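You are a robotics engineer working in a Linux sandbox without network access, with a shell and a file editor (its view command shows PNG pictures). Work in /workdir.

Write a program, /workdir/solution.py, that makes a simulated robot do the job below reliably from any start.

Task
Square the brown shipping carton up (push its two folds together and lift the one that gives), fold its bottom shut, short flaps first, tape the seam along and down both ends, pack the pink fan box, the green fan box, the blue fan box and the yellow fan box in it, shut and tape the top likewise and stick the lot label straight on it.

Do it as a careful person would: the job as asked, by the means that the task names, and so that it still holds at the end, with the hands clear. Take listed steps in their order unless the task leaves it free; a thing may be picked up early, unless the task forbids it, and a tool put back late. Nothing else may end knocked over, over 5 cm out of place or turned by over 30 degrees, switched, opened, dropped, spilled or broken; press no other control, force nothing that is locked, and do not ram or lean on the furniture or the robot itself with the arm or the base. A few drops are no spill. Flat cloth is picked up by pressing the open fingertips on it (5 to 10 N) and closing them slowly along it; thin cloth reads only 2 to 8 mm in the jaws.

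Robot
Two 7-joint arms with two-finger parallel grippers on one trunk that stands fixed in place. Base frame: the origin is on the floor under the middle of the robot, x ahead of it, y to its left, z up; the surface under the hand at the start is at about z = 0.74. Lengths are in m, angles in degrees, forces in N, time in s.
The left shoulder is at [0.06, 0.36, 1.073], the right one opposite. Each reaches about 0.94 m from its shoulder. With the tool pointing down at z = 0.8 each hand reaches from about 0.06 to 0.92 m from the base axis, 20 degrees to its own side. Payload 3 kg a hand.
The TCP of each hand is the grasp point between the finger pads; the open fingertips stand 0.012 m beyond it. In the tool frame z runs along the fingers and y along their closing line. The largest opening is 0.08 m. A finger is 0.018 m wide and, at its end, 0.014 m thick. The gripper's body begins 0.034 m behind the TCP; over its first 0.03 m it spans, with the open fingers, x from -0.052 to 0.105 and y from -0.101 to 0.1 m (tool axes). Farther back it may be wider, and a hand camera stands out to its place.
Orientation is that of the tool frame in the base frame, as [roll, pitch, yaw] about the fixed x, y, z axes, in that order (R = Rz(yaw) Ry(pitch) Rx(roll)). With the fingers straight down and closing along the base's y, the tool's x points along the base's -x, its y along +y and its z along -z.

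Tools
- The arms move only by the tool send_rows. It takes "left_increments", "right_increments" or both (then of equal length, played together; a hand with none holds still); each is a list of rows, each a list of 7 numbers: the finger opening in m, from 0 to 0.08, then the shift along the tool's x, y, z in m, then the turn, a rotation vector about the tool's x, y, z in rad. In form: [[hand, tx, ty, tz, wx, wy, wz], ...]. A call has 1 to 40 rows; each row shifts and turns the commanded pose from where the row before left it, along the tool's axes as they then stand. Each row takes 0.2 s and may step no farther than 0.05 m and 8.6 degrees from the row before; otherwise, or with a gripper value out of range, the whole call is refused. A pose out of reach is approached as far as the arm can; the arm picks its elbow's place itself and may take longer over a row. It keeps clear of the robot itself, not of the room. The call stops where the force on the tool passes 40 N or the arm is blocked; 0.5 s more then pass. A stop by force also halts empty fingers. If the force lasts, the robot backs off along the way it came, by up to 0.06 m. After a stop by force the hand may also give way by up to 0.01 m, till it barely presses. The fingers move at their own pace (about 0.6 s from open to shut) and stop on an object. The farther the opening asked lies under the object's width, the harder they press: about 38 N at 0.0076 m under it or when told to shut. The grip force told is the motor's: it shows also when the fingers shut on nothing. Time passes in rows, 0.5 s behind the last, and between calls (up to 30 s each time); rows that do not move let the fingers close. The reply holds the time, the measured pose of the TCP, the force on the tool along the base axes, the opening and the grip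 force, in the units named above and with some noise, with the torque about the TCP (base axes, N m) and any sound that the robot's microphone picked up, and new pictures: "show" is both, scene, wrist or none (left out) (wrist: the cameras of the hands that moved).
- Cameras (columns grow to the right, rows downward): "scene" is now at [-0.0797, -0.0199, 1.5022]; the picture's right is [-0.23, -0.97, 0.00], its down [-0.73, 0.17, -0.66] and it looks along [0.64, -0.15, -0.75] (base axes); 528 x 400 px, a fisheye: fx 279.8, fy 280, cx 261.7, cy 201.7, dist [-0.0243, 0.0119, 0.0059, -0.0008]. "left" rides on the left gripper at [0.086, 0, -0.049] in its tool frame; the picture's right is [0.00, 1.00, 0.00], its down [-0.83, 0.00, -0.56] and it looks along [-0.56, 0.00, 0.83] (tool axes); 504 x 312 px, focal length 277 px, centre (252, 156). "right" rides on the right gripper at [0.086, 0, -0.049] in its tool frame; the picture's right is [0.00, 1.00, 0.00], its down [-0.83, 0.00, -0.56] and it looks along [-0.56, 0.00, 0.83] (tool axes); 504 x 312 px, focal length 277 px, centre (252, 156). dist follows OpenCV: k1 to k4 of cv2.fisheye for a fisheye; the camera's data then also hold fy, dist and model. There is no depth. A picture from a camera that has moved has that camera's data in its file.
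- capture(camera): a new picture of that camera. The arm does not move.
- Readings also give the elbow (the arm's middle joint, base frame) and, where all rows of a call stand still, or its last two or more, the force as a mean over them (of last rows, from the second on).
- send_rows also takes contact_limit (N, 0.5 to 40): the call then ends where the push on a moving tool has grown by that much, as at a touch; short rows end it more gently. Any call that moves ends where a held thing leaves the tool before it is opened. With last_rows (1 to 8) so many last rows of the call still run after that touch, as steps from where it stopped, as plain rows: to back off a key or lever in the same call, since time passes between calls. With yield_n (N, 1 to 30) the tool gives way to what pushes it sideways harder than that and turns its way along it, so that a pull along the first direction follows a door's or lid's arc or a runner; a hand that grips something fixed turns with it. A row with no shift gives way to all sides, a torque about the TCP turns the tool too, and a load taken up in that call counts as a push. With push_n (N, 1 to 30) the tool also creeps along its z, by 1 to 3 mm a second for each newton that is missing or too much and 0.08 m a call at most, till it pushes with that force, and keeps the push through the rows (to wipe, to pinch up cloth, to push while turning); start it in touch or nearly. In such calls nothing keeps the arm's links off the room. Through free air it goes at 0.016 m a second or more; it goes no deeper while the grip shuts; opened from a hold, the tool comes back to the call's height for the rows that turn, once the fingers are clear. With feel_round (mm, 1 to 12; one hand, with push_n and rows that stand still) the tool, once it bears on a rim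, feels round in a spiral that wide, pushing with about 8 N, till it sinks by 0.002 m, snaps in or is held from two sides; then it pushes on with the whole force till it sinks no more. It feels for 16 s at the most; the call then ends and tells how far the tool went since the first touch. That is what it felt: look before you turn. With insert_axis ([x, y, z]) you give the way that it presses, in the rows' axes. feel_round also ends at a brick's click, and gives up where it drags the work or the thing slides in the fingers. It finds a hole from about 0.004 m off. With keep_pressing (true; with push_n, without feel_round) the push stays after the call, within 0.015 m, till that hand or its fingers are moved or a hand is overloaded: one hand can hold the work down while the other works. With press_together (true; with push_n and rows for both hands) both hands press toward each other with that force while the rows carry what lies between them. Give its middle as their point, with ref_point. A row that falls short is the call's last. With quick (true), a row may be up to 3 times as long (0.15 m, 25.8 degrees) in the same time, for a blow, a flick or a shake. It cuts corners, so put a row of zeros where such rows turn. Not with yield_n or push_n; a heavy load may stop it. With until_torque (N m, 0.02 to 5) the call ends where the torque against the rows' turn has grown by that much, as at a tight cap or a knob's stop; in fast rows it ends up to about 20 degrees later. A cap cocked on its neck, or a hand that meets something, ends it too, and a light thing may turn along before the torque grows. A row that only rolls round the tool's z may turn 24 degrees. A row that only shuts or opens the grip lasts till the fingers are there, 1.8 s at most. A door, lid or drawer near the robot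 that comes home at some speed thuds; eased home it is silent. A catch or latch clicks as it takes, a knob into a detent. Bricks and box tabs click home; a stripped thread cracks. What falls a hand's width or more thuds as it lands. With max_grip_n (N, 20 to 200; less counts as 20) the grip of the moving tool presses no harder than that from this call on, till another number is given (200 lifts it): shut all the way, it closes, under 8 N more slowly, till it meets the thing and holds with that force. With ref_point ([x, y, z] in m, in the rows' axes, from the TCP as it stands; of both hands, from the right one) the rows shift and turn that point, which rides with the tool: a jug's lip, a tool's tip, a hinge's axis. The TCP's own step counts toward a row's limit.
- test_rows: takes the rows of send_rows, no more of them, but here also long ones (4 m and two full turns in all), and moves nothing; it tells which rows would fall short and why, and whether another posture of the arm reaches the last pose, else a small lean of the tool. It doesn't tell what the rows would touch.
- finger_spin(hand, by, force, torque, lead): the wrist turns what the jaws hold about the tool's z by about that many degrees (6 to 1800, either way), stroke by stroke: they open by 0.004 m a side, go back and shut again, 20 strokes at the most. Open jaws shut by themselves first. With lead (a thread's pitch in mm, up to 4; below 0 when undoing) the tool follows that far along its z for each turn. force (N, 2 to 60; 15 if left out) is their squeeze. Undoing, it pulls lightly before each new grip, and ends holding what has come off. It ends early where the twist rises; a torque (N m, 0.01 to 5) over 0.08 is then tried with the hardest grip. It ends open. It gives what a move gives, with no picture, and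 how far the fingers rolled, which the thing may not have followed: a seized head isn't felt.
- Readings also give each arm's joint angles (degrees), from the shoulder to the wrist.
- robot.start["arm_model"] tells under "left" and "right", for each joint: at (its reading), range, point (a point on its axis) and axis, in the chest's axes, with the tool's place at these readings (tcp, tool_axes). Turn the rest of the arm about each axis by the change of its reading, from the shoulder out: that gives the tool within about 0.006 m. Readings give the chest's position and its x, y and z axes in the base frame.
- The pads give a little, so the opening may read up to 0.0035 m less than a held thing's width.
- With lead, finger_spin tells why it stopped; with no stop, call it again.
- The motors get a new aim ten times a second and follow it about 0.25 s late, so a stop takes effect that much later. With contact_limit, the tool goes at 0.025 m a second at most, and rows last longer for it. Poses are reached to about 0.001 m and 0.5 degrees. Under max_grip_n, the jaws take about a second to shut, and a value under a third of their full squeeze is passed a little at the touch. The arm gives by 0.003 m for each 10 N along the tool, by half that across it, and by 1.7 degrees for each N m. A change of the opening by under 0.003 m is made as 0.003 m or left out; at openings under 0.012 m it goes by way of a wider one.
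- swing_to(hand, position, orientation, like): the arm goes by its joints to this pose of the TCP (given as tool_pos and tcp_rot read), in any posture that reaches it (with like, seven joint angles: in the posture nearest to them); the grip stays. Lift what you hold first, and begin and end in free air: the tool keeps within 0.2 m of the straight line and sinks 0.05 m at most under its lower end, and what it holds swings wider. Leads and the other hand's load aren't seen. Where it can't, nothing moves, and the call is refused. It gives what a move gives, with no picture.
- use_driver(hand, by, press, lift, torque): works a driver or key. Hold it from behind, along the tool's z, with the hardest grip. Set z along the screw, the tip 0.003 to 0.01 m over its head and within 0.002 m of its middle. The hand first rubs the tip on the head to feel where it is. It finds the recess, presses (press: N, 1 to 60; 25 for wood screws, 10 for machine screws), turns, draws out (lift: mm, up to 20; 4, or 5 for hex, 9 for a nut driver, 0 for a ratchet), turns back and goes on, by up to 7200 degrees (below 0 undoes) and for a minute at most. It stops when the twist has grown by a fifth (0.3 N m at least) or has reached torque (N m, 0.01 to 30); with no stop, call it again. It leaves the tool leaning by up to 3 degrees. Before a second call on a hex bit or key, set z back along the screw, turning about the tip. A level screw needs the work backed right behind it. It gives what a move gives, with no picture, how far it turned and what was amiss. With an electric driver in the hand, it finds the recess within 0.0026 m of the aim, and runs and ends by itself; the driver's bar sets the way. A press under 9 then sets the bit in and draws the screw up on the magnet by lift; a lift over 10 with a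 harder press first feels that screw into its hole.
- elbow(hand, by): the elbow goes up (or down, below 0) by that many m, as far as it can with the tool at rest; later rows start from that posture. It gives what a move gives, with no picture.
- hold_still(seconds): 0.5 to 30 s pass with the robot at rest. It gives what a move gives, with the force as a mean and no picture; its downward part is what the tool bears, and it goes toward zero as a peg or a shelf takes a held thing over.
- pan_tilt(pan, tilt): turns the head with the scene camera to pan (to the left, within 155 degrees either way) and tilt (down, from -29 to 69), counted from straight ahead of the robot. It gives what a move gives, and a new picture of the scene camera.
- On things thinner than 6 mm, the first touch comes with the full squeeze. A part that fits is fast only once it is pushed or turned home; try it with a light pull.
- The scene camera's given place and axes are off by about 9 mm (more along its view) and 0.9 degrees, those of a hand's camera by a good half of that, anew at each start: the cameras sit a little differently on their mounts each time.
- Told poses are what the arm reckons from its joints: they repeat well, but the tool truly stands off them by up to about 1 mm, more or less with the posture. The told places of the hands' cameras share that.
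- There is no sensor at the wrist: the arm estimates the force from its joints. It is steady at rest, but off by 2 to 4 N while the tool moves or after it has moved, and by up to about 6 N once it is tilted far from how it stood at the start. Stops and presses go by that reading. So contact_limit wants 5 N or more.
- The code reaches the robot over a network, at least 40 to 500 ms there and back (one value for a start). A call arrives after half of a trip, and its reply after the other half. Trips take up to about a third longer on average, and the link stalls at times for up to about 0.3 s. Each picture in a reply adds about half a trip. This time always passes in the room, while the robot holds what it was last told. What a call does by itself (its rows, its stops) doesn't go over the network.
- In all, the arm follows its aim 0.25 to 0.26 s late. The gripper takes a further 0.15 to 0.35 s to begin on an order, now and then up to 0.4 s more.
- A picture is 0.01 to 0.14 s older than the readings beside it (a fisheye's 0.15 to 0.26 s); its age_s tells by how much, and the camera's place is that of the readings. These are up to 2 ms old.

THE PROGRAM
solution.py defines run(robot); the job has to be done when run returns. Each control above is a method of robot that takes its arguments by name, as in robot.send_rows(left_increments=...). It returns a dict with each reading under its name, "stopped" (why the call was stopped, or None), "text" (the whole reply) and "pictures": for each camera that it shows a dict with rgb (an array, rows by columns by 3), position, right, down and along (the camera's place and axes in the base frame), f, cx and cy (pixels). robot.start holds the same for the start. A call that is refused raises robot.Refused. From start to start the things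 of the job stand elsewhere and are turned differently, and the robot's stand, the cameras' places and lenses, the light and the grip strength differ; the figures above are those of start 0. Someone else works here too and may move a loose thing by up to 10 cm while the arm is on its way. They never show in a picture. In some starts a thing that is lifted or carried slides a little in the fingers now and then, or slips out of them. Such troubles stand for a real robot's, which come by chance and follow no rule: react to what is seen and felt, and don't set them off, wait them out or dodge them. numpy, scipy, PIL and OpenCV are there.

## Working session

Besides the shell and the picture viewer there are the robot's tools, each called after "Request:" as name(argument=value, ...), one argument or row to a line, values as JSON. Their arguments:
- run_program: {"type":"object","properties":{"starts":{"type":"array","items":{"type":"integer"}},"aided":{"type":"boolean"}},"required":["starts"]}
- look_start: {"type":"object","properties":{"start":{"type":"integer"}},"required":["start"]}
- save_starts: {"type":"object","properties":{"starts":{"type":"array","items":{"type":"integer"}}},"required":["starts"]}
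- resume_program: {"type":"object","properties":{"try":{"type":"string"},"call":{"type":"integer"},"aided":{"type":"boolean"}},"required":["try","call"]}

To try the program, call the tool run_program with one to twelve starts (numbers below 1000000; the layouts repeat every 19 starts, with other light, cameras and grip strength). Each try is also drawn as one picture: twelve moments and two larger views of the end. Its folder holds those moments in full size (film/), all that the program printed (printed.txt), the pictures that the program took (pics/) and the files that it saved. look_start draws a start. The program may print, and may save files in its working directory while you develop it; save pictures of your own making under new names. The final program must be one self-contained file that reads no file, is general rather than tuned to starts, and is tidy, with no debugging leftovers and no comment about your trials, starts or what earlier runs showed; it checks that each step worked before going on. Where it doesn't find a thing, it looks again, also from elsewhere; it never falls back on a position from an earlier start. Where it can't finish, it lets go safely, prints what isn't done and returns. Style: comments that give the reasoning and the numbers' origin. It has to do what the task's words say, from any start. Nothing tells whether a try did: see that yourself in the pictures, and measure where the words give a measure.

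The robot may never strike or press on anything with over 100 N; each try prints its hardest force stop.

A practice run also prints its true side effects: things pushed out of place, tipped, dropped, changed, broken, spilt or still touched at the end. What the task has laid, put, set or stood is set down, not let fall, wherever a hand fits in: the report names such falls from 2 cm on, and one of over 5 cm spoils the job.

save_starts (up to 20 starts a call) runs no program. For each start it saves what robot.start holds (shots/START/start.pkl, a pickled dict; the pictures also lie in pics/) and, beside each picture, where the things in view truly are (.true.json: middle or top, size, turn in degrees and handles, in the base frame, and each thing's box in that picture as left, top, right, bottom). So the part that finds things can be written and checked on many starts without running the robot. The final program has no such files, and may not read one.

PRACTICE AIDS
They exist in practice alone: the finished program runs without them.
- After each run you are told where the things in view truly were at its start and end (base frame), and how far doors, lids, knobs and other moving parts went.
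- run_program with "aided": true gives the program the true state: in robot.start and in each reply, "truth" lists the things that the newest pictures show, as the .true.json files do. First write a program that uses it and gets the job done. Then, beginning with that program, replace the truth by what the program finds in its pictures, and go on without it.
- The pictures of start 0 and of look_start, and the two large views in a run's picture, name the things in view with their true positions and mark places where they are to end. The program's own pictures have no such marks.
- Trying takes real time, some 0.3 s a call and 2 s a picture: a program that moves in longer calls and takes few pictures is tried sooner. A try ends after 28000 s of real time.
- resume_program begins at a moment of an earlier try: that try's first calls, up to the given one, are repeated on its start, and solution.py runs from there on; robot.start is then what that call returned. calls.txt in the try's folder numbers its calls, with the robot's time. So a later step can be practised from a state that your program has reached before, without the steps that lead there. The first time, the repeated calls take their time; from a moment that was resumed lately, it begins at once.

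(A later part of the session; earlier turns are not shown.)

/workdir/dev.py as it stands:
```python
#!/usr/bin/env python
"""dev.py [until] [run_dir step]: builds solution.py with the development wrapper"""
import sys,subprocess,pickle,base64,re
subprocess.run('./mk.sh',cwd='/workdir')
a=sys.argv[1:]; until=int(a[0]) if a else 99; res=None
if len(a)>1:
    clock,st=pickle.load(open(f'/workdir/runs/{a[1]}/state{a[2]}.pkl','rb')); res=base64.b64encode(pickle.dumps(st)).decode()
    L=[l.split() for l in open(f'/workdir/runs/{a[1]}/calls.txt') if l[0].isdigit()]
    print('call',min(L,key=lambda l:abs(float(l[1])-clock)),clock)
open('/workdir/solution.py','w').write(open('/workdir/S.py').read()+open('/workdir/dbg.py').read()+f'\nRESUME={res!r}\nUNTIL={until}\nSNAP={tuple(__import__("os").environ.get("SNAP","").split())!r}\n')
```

```bash
cd /workdir && ./dev.py && cat dbg.py && cat src/a_base.py src/c_rig.py
```

```text
# ---- development only
import sys, pickle, os, base64, traceback, time
np.set_printoptions(precision=4, suppress=True, linewidth=200)
_log = None
def LOG(*a):
    print(*a, file=_log, flush=True)
_n = [0]
def _wrap(cls, name):
    def deco(f):
        orig = getattr(cls, name); setattr(cls, name, lambda self, *a, **k: f(orig, self, *a, **k))
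    return deco
def _truth(rig):
    t = rig.readings.get('truth') or []
    return {x['name']: x for x in (t['things'] if isinstance(t, dict) else t)}
_T = {}; _P = [0]
@_wrap(Rig, 'picture')
def _(orig, self, name):
    p = orig(self, name); R = self.readings
    tag = f"p{_n[0]:03d}_{name}"; _n[0] += 1
    pickle.dump(dict(name=name, data=p.data, joints={h: self.joints(h) for h in HANDS}, opening={h: self.opening(h) for h in HANDS},
                     pose={h: tuple(self.pose(h)) for h in HANDS}, truth=R.get('truth'), clock=R['clock'],
                     cams={n: (c.cast, c.error.copy()) for n, c in self.cameras.items()}), open(tag + '.pkl', 'wb'))
    _P[0] = self.pose('right'); p.tag = tag; _T.update(_truth(self))
    return p
@_wrap(Rig, 'call')
def _(orig, self, control, **k):
    try: r = orig(self, control, **k)
    except Refused as e:
        LOG('  REFUSED', control, e); raise
    if control != 'capture':
        fr = [f for f in traceback.extract_stack() if f.name not in ('_', '<lambda>', '<genexpr>', 'move', 'go', 'swing', 'call', 'grip', 'wait')][-2:]
        hs = [h for h in HANDS if h + '_increments' in k or k.get('hand') == h or control == 'hold_still']
        LOG(f"  {r['clock']:.1f} {control[:5]} {fr[0].name}>{fr[1].name}:{fr[1].lineno}", *[f"{h[0].upper()} {np.round(r[h + '_tool_pos'], 3)} F{np.round(r[h + '_contact_force']).astype(int)} o{r[h + '_opening']:.3f} J{np.round(r[h + '_joint angles']).astype(int)}" for h in hs],
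            str(r.get('heard', ''))[:90], ('G%.0f' % r[hs[0] + '_finger_force']) if hs and 'max_grip_n' in k else '', 'STOP ' + r['stopped'] if r['stopped'] else '', *[f'SHORT {key} {r[key]}' for key in r if 'out of reach' in key])
        if control == 'swing_to':
            h = k['hand']; d = np.linalg.norm(r[h + '_elbow'] - arm_points(h, k["like"])[0]); u = unlike(self.joints(h), np.array(k['like']))
            if d > 0.04 or u > 30: LOG('     ODD elbow', round(d, 2), 'unlike', round(u), 'like', np.round(k['like']).astype(int))
        if SNAP and any(w in fr[0].name + fr[1].name for w in SNAP):
            keep = dict(self.readings); c = self.robot.capture(camera='scene'); t = {x['name']: x for x in c.get('truth') or []}; self.readings = keep
            cv2.imwrite(f"s{r['clock']:06.1f}.png", c['pictures']['scene']['rgb'][:, :, ::-1]); T = t.get('brown shipping carton', {})
            LOG('     SNAP', T.get('centre'), T.get('yaw'), *[f"{''.join(w[0] for w in n[22:].split())}={x['now']:.0f}" for n, x in sorted(t.items()) if 'now' in x and n.split()[-1] == 'flap' and n.split()[3] in ('front', 'back') and x['now'] > 10 and abs(x['now'] - 90) > 0.7])
    return r
SNAP = ()
_fit = fit
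def fit(things, pictures, *a, **k):
    _fit(things, pictures, *a, **k)
    for t in things:
        name = {'card': 'brown shipping carton', 'gun': 'red tape gun', 'white': 'lot label'}.get(t.colour, t.colour + ' fan box'); T = _T.get(name, {})
        extra = ' '.join(f"{''.join(w[0] for w in n[22:].split())}={x['now']}" for n, x in sorted(_T.items()) if 'now' in x and t.colour == 'card')
        if t.colour == 'gun' and len(t.values) == 3 and t.spread[0] > 1 and T:
            P = _P[0]; c, h = (np.array(T['centre']) - P.position) @ P.R, (np.array(T['handles'][0]) - P.position) @ P.R
            a = math.degrees(math.atan2((c - h)[2], -(c - h)[0])); m = -(rot(Y, -a) @ down(0) @ c)
            extra = f'TRUEHOLD {a:.1f} {m[0]:.4f} {m[2]:.4f}'
        LOG('FIT', t.colour, [getattr(p, 'tag', '')[:6] for p in pictures][:3], t.values.round(4), f'm{t.match:.2f} n{t.evidence}', '| true', T.get('centre'), T.get('yaw'), T.get('tilt'), extra)
@_wrap(Job, 'let_go')
def _(orig, self):
    LOG('LETGO', traceback.format_exc().strip().splitlines()[-1][-200:], [f'{f.name}:{f.lineno}' for f in traceback.extract_tb(sys.exc_info()[2])][1:4]); orig(self)
def run(robot):
    global _log
    _log = open('log.txt', 'w')
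    job = Job(robot); steps = job.steps(); first = 0
    if RESUME:
        first, state, cams, aims = pickle.loads(base64.b64decode(RESUME))
        job.__dict__.update(state); job.gun_home = job.gun if job.gun_home is None else job.gun_home; job.stance = job.stance and Stance(*job.stance)
        for n, (cast, error) in cams.items(): job.rig.cameras[n].cast, job.rig.cameras[n].error = cast, error
        for h in HANDS: job.rig.aim[h] = job.rig.aim[h].opened(aims[h])
    for i, (name, step) in enumerate(steps):
        if i < first: continue
        pickle.dump((job.rig.readings['clock'], (i, {k: tuple(v) if isinstance(v, Stance) else v for k, v in job.__dict__.items() if k not in ("rig", "pictures", "put_back")}, {n: (c.cast, c.error) for n, c in job.rig.cameras.items()}, {h: job.rig.aim[h].opening for h in HANDS})), open(f'state{i}.pkl', 'wb'))
        if i >= UNTIL: break
        LOG('STEP', i, name, job.rig.readings['clock'], 'cpu', round(time.process_time()), 'carton', job.carton, 'work', job.work)
        try: job.attempt(step) if hasattr(job, 'attempt') else step()
        except Trouble as e:
            LOG('TROUBLE', e); print('TROUBLE in', i, name, ':', e)
            return
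    print('all steps done', job.rig.readings['clock'])
def TRUE_ROLLER(job, spot, tag=''):
    rig = job.rig; keep = dict(rig.readings); c = rig.robot.capture(camera='scene'); t = {x['name']: x for x in c.get('truth') or []}
    cv2.imwrite(f"s{keep['clock']:06.1f}.png", c['pictures']['scene']['rgb'][:, :, ::-1])
    if 'red tape gun' not in t: t.update({x['name']: x for x in rig.robot.capture(camera='right').get('truth') or []})
    if 'red tape gun' not in t: return LOG('   gun not seen')
    g = t['red tape gun']; m, e, f = axes(spot, LEVELS[job.stance][2]); C, H = np.array(g['centre']), np.array(g['handles'][0])
    d = C - H; a = math.degrees(math.atan2(d[2], d @ e)) - 10.66; u, v = e * cosd(a) + Z * sind(a), -e * sind(a) + Z * cosd(a)
    side = (d @ f) / 0.093; r = C + 0.1415 * u - 0.0505 * v + f * side * 0.1415 - m; T = t.get('brown shipping carton', {})
    LOG(f'     ROLLER {tag} along {r @ e:.4f} h {r[2]:.4f} across {r @ f:.4f} lean {a + 90:.1f} side {math.degrees(side):.0f}', T.get('centre'), T.get('yaw'), T.get('tilt'))
def TRUE_CARTON(job, tag=''):
    rig = job.rig; c = rig.robot.capture(camera='scene'); t = {x['name']: x for x in c.get('truth') or []}
    cv2.imwrite(f"s{rig.readings['clock']:06.1f}.png", c['pictures']['scene']['rgb'][:, :, ::-1])
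    T = t.get('brown shipping carton')
    if not T: return LOG('   not seen')
    m, e, f = axes(job.carton); d = np.array(T['centre']) - m; off = d @ f
    LOG(f"     CARTON {tag} along {d @ e:.4f} across {off - np.sign(off) * 0.0868:.4f} z {d[2]} yaw {wrap(T['yaw'] - job.carton[2], 180):.1f} tilt {T['tilt']}",
        *[f"{''.join(w[0] for w in n[22:].split())}={x['now']:.1f}" for n, x in sorted(t.items()) if 'now' in x and n.split()[-1] == 'flap' and n.split()[3] in ('front', 'back')])

def TRUE_SPOT(job):
    rig = job.rig; c = rig.robot.capture(camera='scene'); t = {x['name']: x for x in c.get('truth') or []}
    T = t['brown shipping carton']; yaw = job.carton[2] + wrap(T['yaw'] - job.carton[2], 180)
    s = np.array([*T['centre'][:2], yaw]); m, e, f = axes(s)
    sg = np.sign((np.array(T['centre'][:2]) - job.carton[:2]) @ f[:2])
    s[:2] -= f[:2] * sg * 0.0868
    return s
_ffg = find_fallen_gun
def find_fallen_gun(pictures, roll):
    T = _T.get('red tape gun', {})
    try: g = _ffg(pictures, roll)
    except Trouble: LOG('FALLEN not found', roll, T.get('centre')); raise
    LOG('FALLEN', [p.tag for p in pictures][:1], g.position.round(3), 'handle', g.carrying(np.array([-0.0915, -0.0172, 0])).round(3), 'z', g.R[:, 2].round(2), '| true', T.get('centre'), T.get('handles'), T.get('yaw'), T.get('tilt'))
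    return g
_pd = plan_shove
def plan_shove(*a):
    p, s = _pd(*a); LOG('DRAW', p.position.round(3), p.R[:, 2].round(2), s.round(2)); return p, s
_pr = plan_righting
def plan_righting(*a):
    w = _pr(*a); LOG('RIGHT', w[0].position.round(3), w[0].R[:, 2].round(2), w[0].R[:, 0].round(2)); return w
_pm = plan_making_way
def plan_making_way(*a):
    r = _pm(*a); LOG('MAKEWAY', r); return r
"""Make up a flat shipping carton, pack four fan boxes in it, tape it shut and label it.

Words used throughout: a `spot` is (x, y, heading in degrees) of a thing on the table. For the carton,
e is the direction of its seam (towards the robot's left end), f points across it away from the robot.
Lengths are in m, angles in degrees, forces in N.
"""
import contextlib
import itertools
import math
import re
from functools import partial
from typing import NamedTuple

import cv2
import numpy as np
from scipy.optimize import least_squares
from scipy.spatial.transform import Rotation

X, Y, Z = np.eye(3)
TABLE = 0.74
HANDS = ("left", "right")
SIDE = {"left": 1, "right": -1}


class Trouble(Exception):
    """A step did not come out as it should."""


# ---------------------------------------------------------------- geometry

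def sind(angle):
    return math.sin(math.radians(angle))


def cosd(angle):
    return math.cos(math.radians(angle))


def wrap(angle, period=360):
    return (angle + period / 2) % period - period / 2


def unit(v):
    return v / np.linalg.norm(v)


def heading(angle):
    return np.array([cosd(angle), sind(angle), 0.0])


def bearing(v):
    return math.degrees(math.atan2(v[1], v[0]))


def rot(axis, angle):
    return cv2.Rodrigues(axis * math.radians(angle))[0]


def frame(z, x):
    """Tool orientation with the fingers along z and the camera on the side of x."""
    x = unit(x - z * (x @ z))
    return np.column_stack([x, np.cross(z, x), z])


def leaning(direction, lean):
    """Straight down, but leaning by an angle towards a level direction."""
    return direction * sind(lean) - Z * cosd(lean)


def down(yaw, lean=0):
    """Fingers down, leaning towards a heading; the hand's camera looks ahead along that heading."""
    return frame(leaning(heading(yaw), lean), -heading(yaw))


def axes(spot, height=0.0):
    """A spot's point at a height, and its directions e and f."""
    return np.array([spot[0], spot[1], height]), heading(spot[2]), heading(spot[2] - 90)


def place(points, spot):
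    """Points of a thing's own frame (x along its heading) in the base frame."""
    return np.asarray(points) @ rot(Z, spot[2]).T + [spot[0], spot[1], 0]


def shifted(spot, along, left=0.0, turn=0.0):
    """A spot moved along its heading and to its left, and turned."""
    return np.array([*place([along, left, 0], spot)[:2], spot[2] + turn])


def grid(spot, along, across, height):
    """Points at all pairs of distances along a spot's heading and to its left."""
    u, v = np.meshgrid(along, across, indexing="ij")
    return place(np.stack([u, v, np.full(u.shape, height)], -1), spot)


def cuboid(low, high):
    """The six faces of a box between two corners, as quads."""
    corners = np.array(list(itertools.product(*zip(low, high))))
    return corners[[[0, 1, 3, 2], [4, 5, 7, 6], [0, 1, 5, 4], [2, 3, 7, 6], [0, 2, 6, 4], [1, 3, 7, 5]]]


def drum(x, y, radius, low, high):
    """An upright cylinder, as quads."""
    rim = [(x + radius * cosd(a), y + radius * sind(a)) for a in range(0, 361, 15)]
    sides = [[(*p, low), (*q, low), (*q, high), (*p, high)] for p, q in zip(rim, rim[1:])]
    caps = [[(x, y, z)] + [(*p, z) for p in rim[i:i + 3]] for i in range(0, 24, 2) for z in (low, high)]
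    return np.array(sides + caps)


# ---------------------------------------------------------------- the arms' kinematics
# Link lengths as read from robot.start["arm_model"]. The left arm's readings mirror the right arm's.

SHOULDER = {hand: np.array([0.06, 0.36 * SIDE[hand], 1.073]) for hand in HANDS}
UPPER_ARM, ELBOW_OFFSET, FOREARM, WRIST_OFFSET, TOOL_LENGTH = 0.316, 0.0825, 0.384, 0.088, 0.207
# The elbow's lower limit is raised to 40: the arm is straight at about 27 and has no reserve left there.
LIMITS = np.array([[-164, 164], [-99, 99], [-164, 164], [40, 174], [-164, 164], [-33, 179], [-209, 119]])


def arm_points(hand, joints):
    """An arm's elbow, wrist and TCP, and the orientation after each joint."""
    R, frames = np.eye(3), []
    for i, angle in enumerate(joints):
        R = R @ (rot(Y, angle) if i % 2 else rot(Z, -SIDE[hand] * angle))
        frames.append(R)
    elbow = SHOULDER[hand] + frames[2] @ [ELBOW_OFFSET, 0, UPPER_ARM]
    wrist = elbow + frames[3] @ [-ELBOW_OFFSET, 0, FOREARM]
    return elbow, wrist, wrist + frames[5] @ [-WRIST_OFFSET, 0, TOOL_LENGTH], frames


def arm_spheres(hand, joints):
    """Spheres (x, y, z, radius) that fill an arm down to its hand."""
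    shoulder, (elbow, wrist, tcp, frames) = SHOULDER[hand], arm_points(hand, joints)
    spheres = [(shoulder - Z * d, 0.083) for d in (0, 0.08, 0.16, 0.24, 0.32)]
    spheres += [(shoulder + frames[2][:, 2] * d, 0.073) for d in (0.08, 0.16, 0.24)] + [(elbow, 0.088)]
    spheres += [(wrist - frames[3][:, 2] * d, 0.068) for d in (0.36, 0.29, 0.22, 0.15, 0.08, 0)]
    spheres += [(wrist + frames[4] @ [0, 0.07, -d], 0.048) for d in (0, 0.07, 0.14)]
    spheres += [(tcp - frames[6][:, 2] * d, 0.05) for d in (0.26, 0.21, 0.16, 0.11)]
    return np.array([(*centre, radius) for centre, radius in spheres])


def hand_spheres(position, R, opening):
    """Spheres (x, y, z, radius) that fill a hand: its body, the block and the camera on it, and the fingers."""
    spheres = [(x, y, z, 0.018) for x in (-0.014, 0.014) for y in np.linspace(-0.084, 0.084, 7) for z in (-0.052, -0.082)]
    spheres += [(-0.034, y, -0.062, 0.019) for y in (-0.015, 0.015)] + [(0.048, 0, -0.066, 0.018), (0.084, 0, -0.052, 0.026)]
    spheres += [(0, side * (opening / 2 + radius), z, radius) for side in (1, -1)
                for z, radius in ((0.004, 0.008), (-0.008, 0.009), (-0.023, 0.012))]
    spheres = np.array(spheres)
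    return np.column_stack([position + spheres[:, :3] @ R.T, spheres[:, 3]])


def postures(hand, position, R):
    """All joint angles that give a tool pose, the best first, each with its least distance from a limit.

    The last joint is swept through its range; the other six then follow in closed form.
    """
    def dot(a, b):
        return (a * b).sum(-1, keepdims=True)

    sign = -SIDE[hand]
    l1, l2 = math.hypot(UPPER_ARM, ELBOW_OFFSET), math.hypot(FOREARM, ELBOW_OFFSET)
    bend1, bend2 = math.atan2(ELBOW_OFFSET, UPPER_ARM), math.atan2(ELBOW_OFFSET, FOREARM)
    j7 = np.radians(np.tile(np.arange(-207, 119, 3.0), 2))[:, None]
    branch = np.repeat([1, -1], len(j7) // 2)[:, None]
    x6 = np.cos(j7) * R[:, 0] - sign * np.sin(j7) * R[:, 1]
    y6 = np.cross(R[:, 2], x6)
    reach = position - TOOL_LENGTH * R[:, 2] + WRIST_OFFSET * x6 - SHOULDER[hand]
    length = np.sqrt(dot(reach, reach))
    reach = reach / length
    with np.errstate(invalid="ignore", divide="ignore"):
        j4 = np.pi - np.arccos((l1 ** 2 + l2 ** 2 - length ** 2) / (2 * l1 * l2)) + bend1 + bend2
        slope = np.arccos((l2 ** 2 + length ** 2 - l1 ** 2) / (2 * l2 * length)) + bend2
        across = y6 - reach * dot(y6, reach)
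        size = np.sqrt(dot(across, across))
        share = dot(reach, y6) / np.tan(slope) / size
        to_elbow = (share * across + branch * np.sqrt(1 - share ** 2) * np.cross(reach, across)) / size
    z4, y4 = np.cos(slope) * reach - np.sin(slope) * to_elbow, np.cross(to_elbow, reach)
    x4 = np.cross(y4, z4)
    z3 = np.cos(j4) * z4 - np.sin(j4) * x4
    j1, j2 = np.arctan2(z3[:, 1:2], z3[:, :1]), np.arccos(np.clip(z3[:, 2:], -1, 1))
    j3 = np.arctan2(y4[:, 2:], -np.cross(y4, z3)[:, 2:])
    j5, j6 = np.arctan2(-dot(y6, x4), dot(y6, y4)), np.arctan2(-dot(z4, x6), dot(z4, R[:, 2]))
    back = np.pi * (abs(j3) > np.pi / 2)
    q = np.degrees(np.hstack([sign * wrap(j1 + back, 2 * np.pi), np.cos(back) * j2, sign * wrap(j3 + back, 2 * np.pi),
                              j4, sign * j5, j6, j7]))
    margin = np.minimum(q - LIMITS[:, 0], LIMITS[:, 1] - q).min(1)
    swivel = np.degrees(np.arcsin(np.minimum(abs(y4[:, 2]), 1)))
    good = np.flatnonzero((margin > 0) & (to_elbow[:, 2] > 0) & (swivel < 55))
    # An upright elbow keeps the arms apart and off the work; nearness to a limit weighs three times as much.
    order = good[np.argsort(swivel[good] + 3 * np.maximum(0, 30 - margin[good]))]
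    return list(zip(q[order], margin[order]))


def unlike(joints, other):
    """How much two postures differ. The first and third joints count together: with the upper arm upright they are one."""
    change = joints - other
    return abs(change[0] + change[2]) + abs(change[4:]).sum()


def posture(hand, position, R):
    return next(iter(postures(hand, position, R)), (None, -1))


# ---------------------------------------------------------------- moving the robot

class Pose(NamedTuple):
    """A hand's place, orientation and opening; an opening of None stays as it is."""
    position: np.ndarray
    R: np.ndarray
    opening: float = None

    def moved(self, shift):
        return self._replace(position=self.position + shift)

    def raised(self, z):
        return self.moved(Z * (z - self.position[2]))

    def opened(self, opening):
        return self._replace(opening=opening)

    def carrying(self, points):
        """Points of the pose's own frame in the base frame."""
        return points @ self.R.T + self.position


def tip_at(point, R, opening, x=0.0, y=0.0):
    """The pose that puts a point (x, y) of the plane of the fingertips at `point`."""
    return Pose(point - R @ [x, y, 0.012], R, opening)


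def increment(start, goal):
    """The row that leads from one pose to another."""
    spin = Rotation.from_matrix(start.R.T @ goal.R).as_rotvec()
    opening = start.opening if goal.opening is None else goal.opening
    return [float(value) for value in (opening, *((goal.position - start.position) @ start.R), *spin)]


def between(start, goal, share):
    opening, *row = increment(start, goal)
    shift, spin = np.reshape(row, (2, 3)) * share
    return Pose(start.position + start.R @ shift, start.R @ cv2.Rodrigues(spin)[0], opening)


# Among the things a hand sinks by no more than this a row: with the stop's delay, a blow then stays under 85 N.
SINK = 0.011


class Touched(Trouble):
    """The arm, or a hand with a contact limit, has met something."""


class Dropped(Trouble):
    """What a hand held has left it."""


class FellShort(Trouble):
    """An arm has come to the end of its reach or of a joint."""


class Refused(Trouble):
    """The robot has not taken a call."""


class Rig:
    """The robot's calls, in terms of poses in the base frame."""

    def __init__(self, robot):
        self.robot, self.readings = robot, dict(robot.start)
        self.aim = {hand: self.pose(hand) for hand in HANDS}
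        self.cameras = {name: Camera(name) for name in ("scene", *HANDS)}

    def call(self, control, **arguments):
        try:
            reply = getattr(self.robot, control)(**arguments)
        except self.robot.Refused as refusal:
            raise Refused(f"the robot refused a call ({refusal})") from None
        self.readings.update(reply, heard=reply.get("heard") or "")
        return reply

    def pose(self, hand):
        R = Rotation.from_euler("xyz", self.readings[hand + "_tcp_rot"], degrees=True).as_matrix()
        return Pose(np.array(self.readings[hand + "_tool_pos"]), R, min(0.08, max(0.0, self.opening(hand))))

    def opening(self, hand):
        return self.readings[hand + "_opening"]

    def joints(self, hand):
        return np.array(self.readings[hand + "_joint angles"])

    def force(self, hand):
        return np.array(self.readings[hand + "_contact_force"])

    def wait(self, seconds):
        self.call("hold_still", seconds=seconds)

    def move(self, left=None, right=None, step=0.04, turn=7.5, loose=False, **options):
        """Straight moves through poses, both hands' in step, by at most `step` m and `turn` degrees a row.

        Any stop is trouble, except with `loose` that something has left the jaws.
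        """
        paths = {hand: [path] if isinstance(path, Pose) else list(path)
                 for hand, path in zip(HANDS, (left, right)) if path is not None}
        poses = {hand: [self.aim[hand]] for hand in paths}
        for i in range(max(map(len, paths.values()))):
            legs = {hand: (poses[hand][-1], path[min(i, len(path) - 1)]) for hand, path in paths.items()}
            sizes = [np.linalg.norm(np.reshape(increment(*leg)[1:], (2, 3)), axis=1) for leg in legs.values()]
            sinking = [start.position[2] - goal.position[2] for start, goal in legs.values() if goal.position[2] < 1.05]
            count = max(1, math.ceil(max(*np.max(sizes, 0) / [step, math.radians(turn)], max(sinking, default=0) / SINK) - 1e-6))
            for hand, leg in legs.items():
                poses[hand] += [between(*leg, (k + 1) / count) for k in range(count)]
        while len(poses[hand]) > 1:
            rows = {hand + "_increments": [increment(*pair) for pair in zip(way, way[1:41])] for hand, way in poses.items()}
            reply = self.call("send_rows", **rows, **options)
            stop = reply["stopped"] or next((key for key in reply if "out of reach" in key), None)
            row = re.search(r"row (\d+)", stop or "")
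            poses = {hand: way[min(int(row[1]) if row else 40, len(way) - 1):] for hand, way in poses.items()}
            for hand, way in poses.items():
                self.aim[hand] = self.pose(hand).opened(way[0].opening) if stop else way[0]
            if stop and loose and "left the tool" in stop:
                return self.move(**poses, step=step, turn=turn, loose=loose, **options)
            if stop:
                kinds = {"as much as was asked": Touched, "blocked": Touched, "left the tool": Dropped, "out of reach": FellShort}
                raise next((kinds[words] for words in kinds if words in stop), Trouble)(f"a move ended early ({stop})")

    def grip(self, hand, opening, force=200):
        """Opens or shuts the fingers, with at most this force, and gives the opening they come to."""
        self.move(**{hand: [self.aim[hand].opened(opening)] * 6}, max_grip_n=force, loose=True)
        return self.opening(hand)

    def swing(self, hand, pose, like):
        """Goes through free air to a pose, in the posture most like some joint angles, and tells if it got there.

        Where the way to that posture is barred the robot takes any other one, so the elbow's place is checked.
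        """
        def go(position, R, joints):
            if abs(joints[1]) < 8:  # over an upright upper arm, a turned third joint would later lean the elbow sideways
                joints = np.array([joints[0] + joints[2], joints[1] * cosd(joints[2]), 0, *joints[3:]])
            angles = Rotation.from_matrix(R).as_euler("xyz", degrees=True)
            try:
                reply = self.call("swing_to", hand=hand, position=position.tolist(), orientation=angles.tolist(), like=joints.tolist())
            except Refused:
                return False
            self.aim[hand] = self.pose(hand).opened(self.aim[hand].opening)
            if reply["stopped"]:
                raise Trouble(f"the {hand} arm was stopped: {reply['stopped']}")
            return np.linalg.norm(reply[hand + "_elbow"] - arm_points(hand, joints)[0]) < 0.12

        like = min((joints for joints, _ in postures(hand, pose.position, pose.R)), key=partial(unlike, like), default=like)
        if go(pose.position, pose.R, like):
            return True
        # A wide change of the wrist strays too far from the straight line, so it is made in stages: with a stop half way,
        # fingers down, or with the sixth joint at 23 degrees, where the TCP lies on the axis that the wrist then turns about.
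        ends, half_way = np.array([self.pose(hand).position, pose.position]), (like + self.joints(hand)) / 2
        middle = np.append(ends.mean(0)[:2], ends[:, 2].max() + 0.03)
        stops = [(middle, down(yaw), joints) for yaw in range(0, 360, 15) for joints, _ in postures(hand, middle, down(yaw))[:1]]
        if any(go(*stop) and go(pose.position, pose.R, like) for stop in sorted(stops, key=lambda stop: unlike(stop[2], half_way))[:3]):
            return True
        for wrist in (self.joints(hand), (like + self.joints(hand)) / 2, like):
            joints = np.append(self.joints(hand)[:4], (wrist[4], 23, wrist[6]))
            *_, tcp, frames = arm_points(hand, joints)
            if tcp[2] > max(ends[:, 2].min() - 0.03, 1.06):
                go(tcp, frames[6], joints)
        return go(pose.position, pose.R, like)

    def lift_elbow(self, hand):
        """Rows let the elbow drift sideways, where the other arm needs the room; this sets it upright again."""
        with contextlib.suppress(Refused):
            self.call("elbow", hand=hand, by=0.3)

    def picture(self, name):
        data = self.call("capture", camera=name)["pictures"][name]
        robot = [arm_spheres(hand, self.joints(hand)) for hand in HANDS] + [hand_spheres(*self.pose(hand)) for hand in HANDS]
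        return Picture(self.cameras[name], data, np.concatenate(robot))
```

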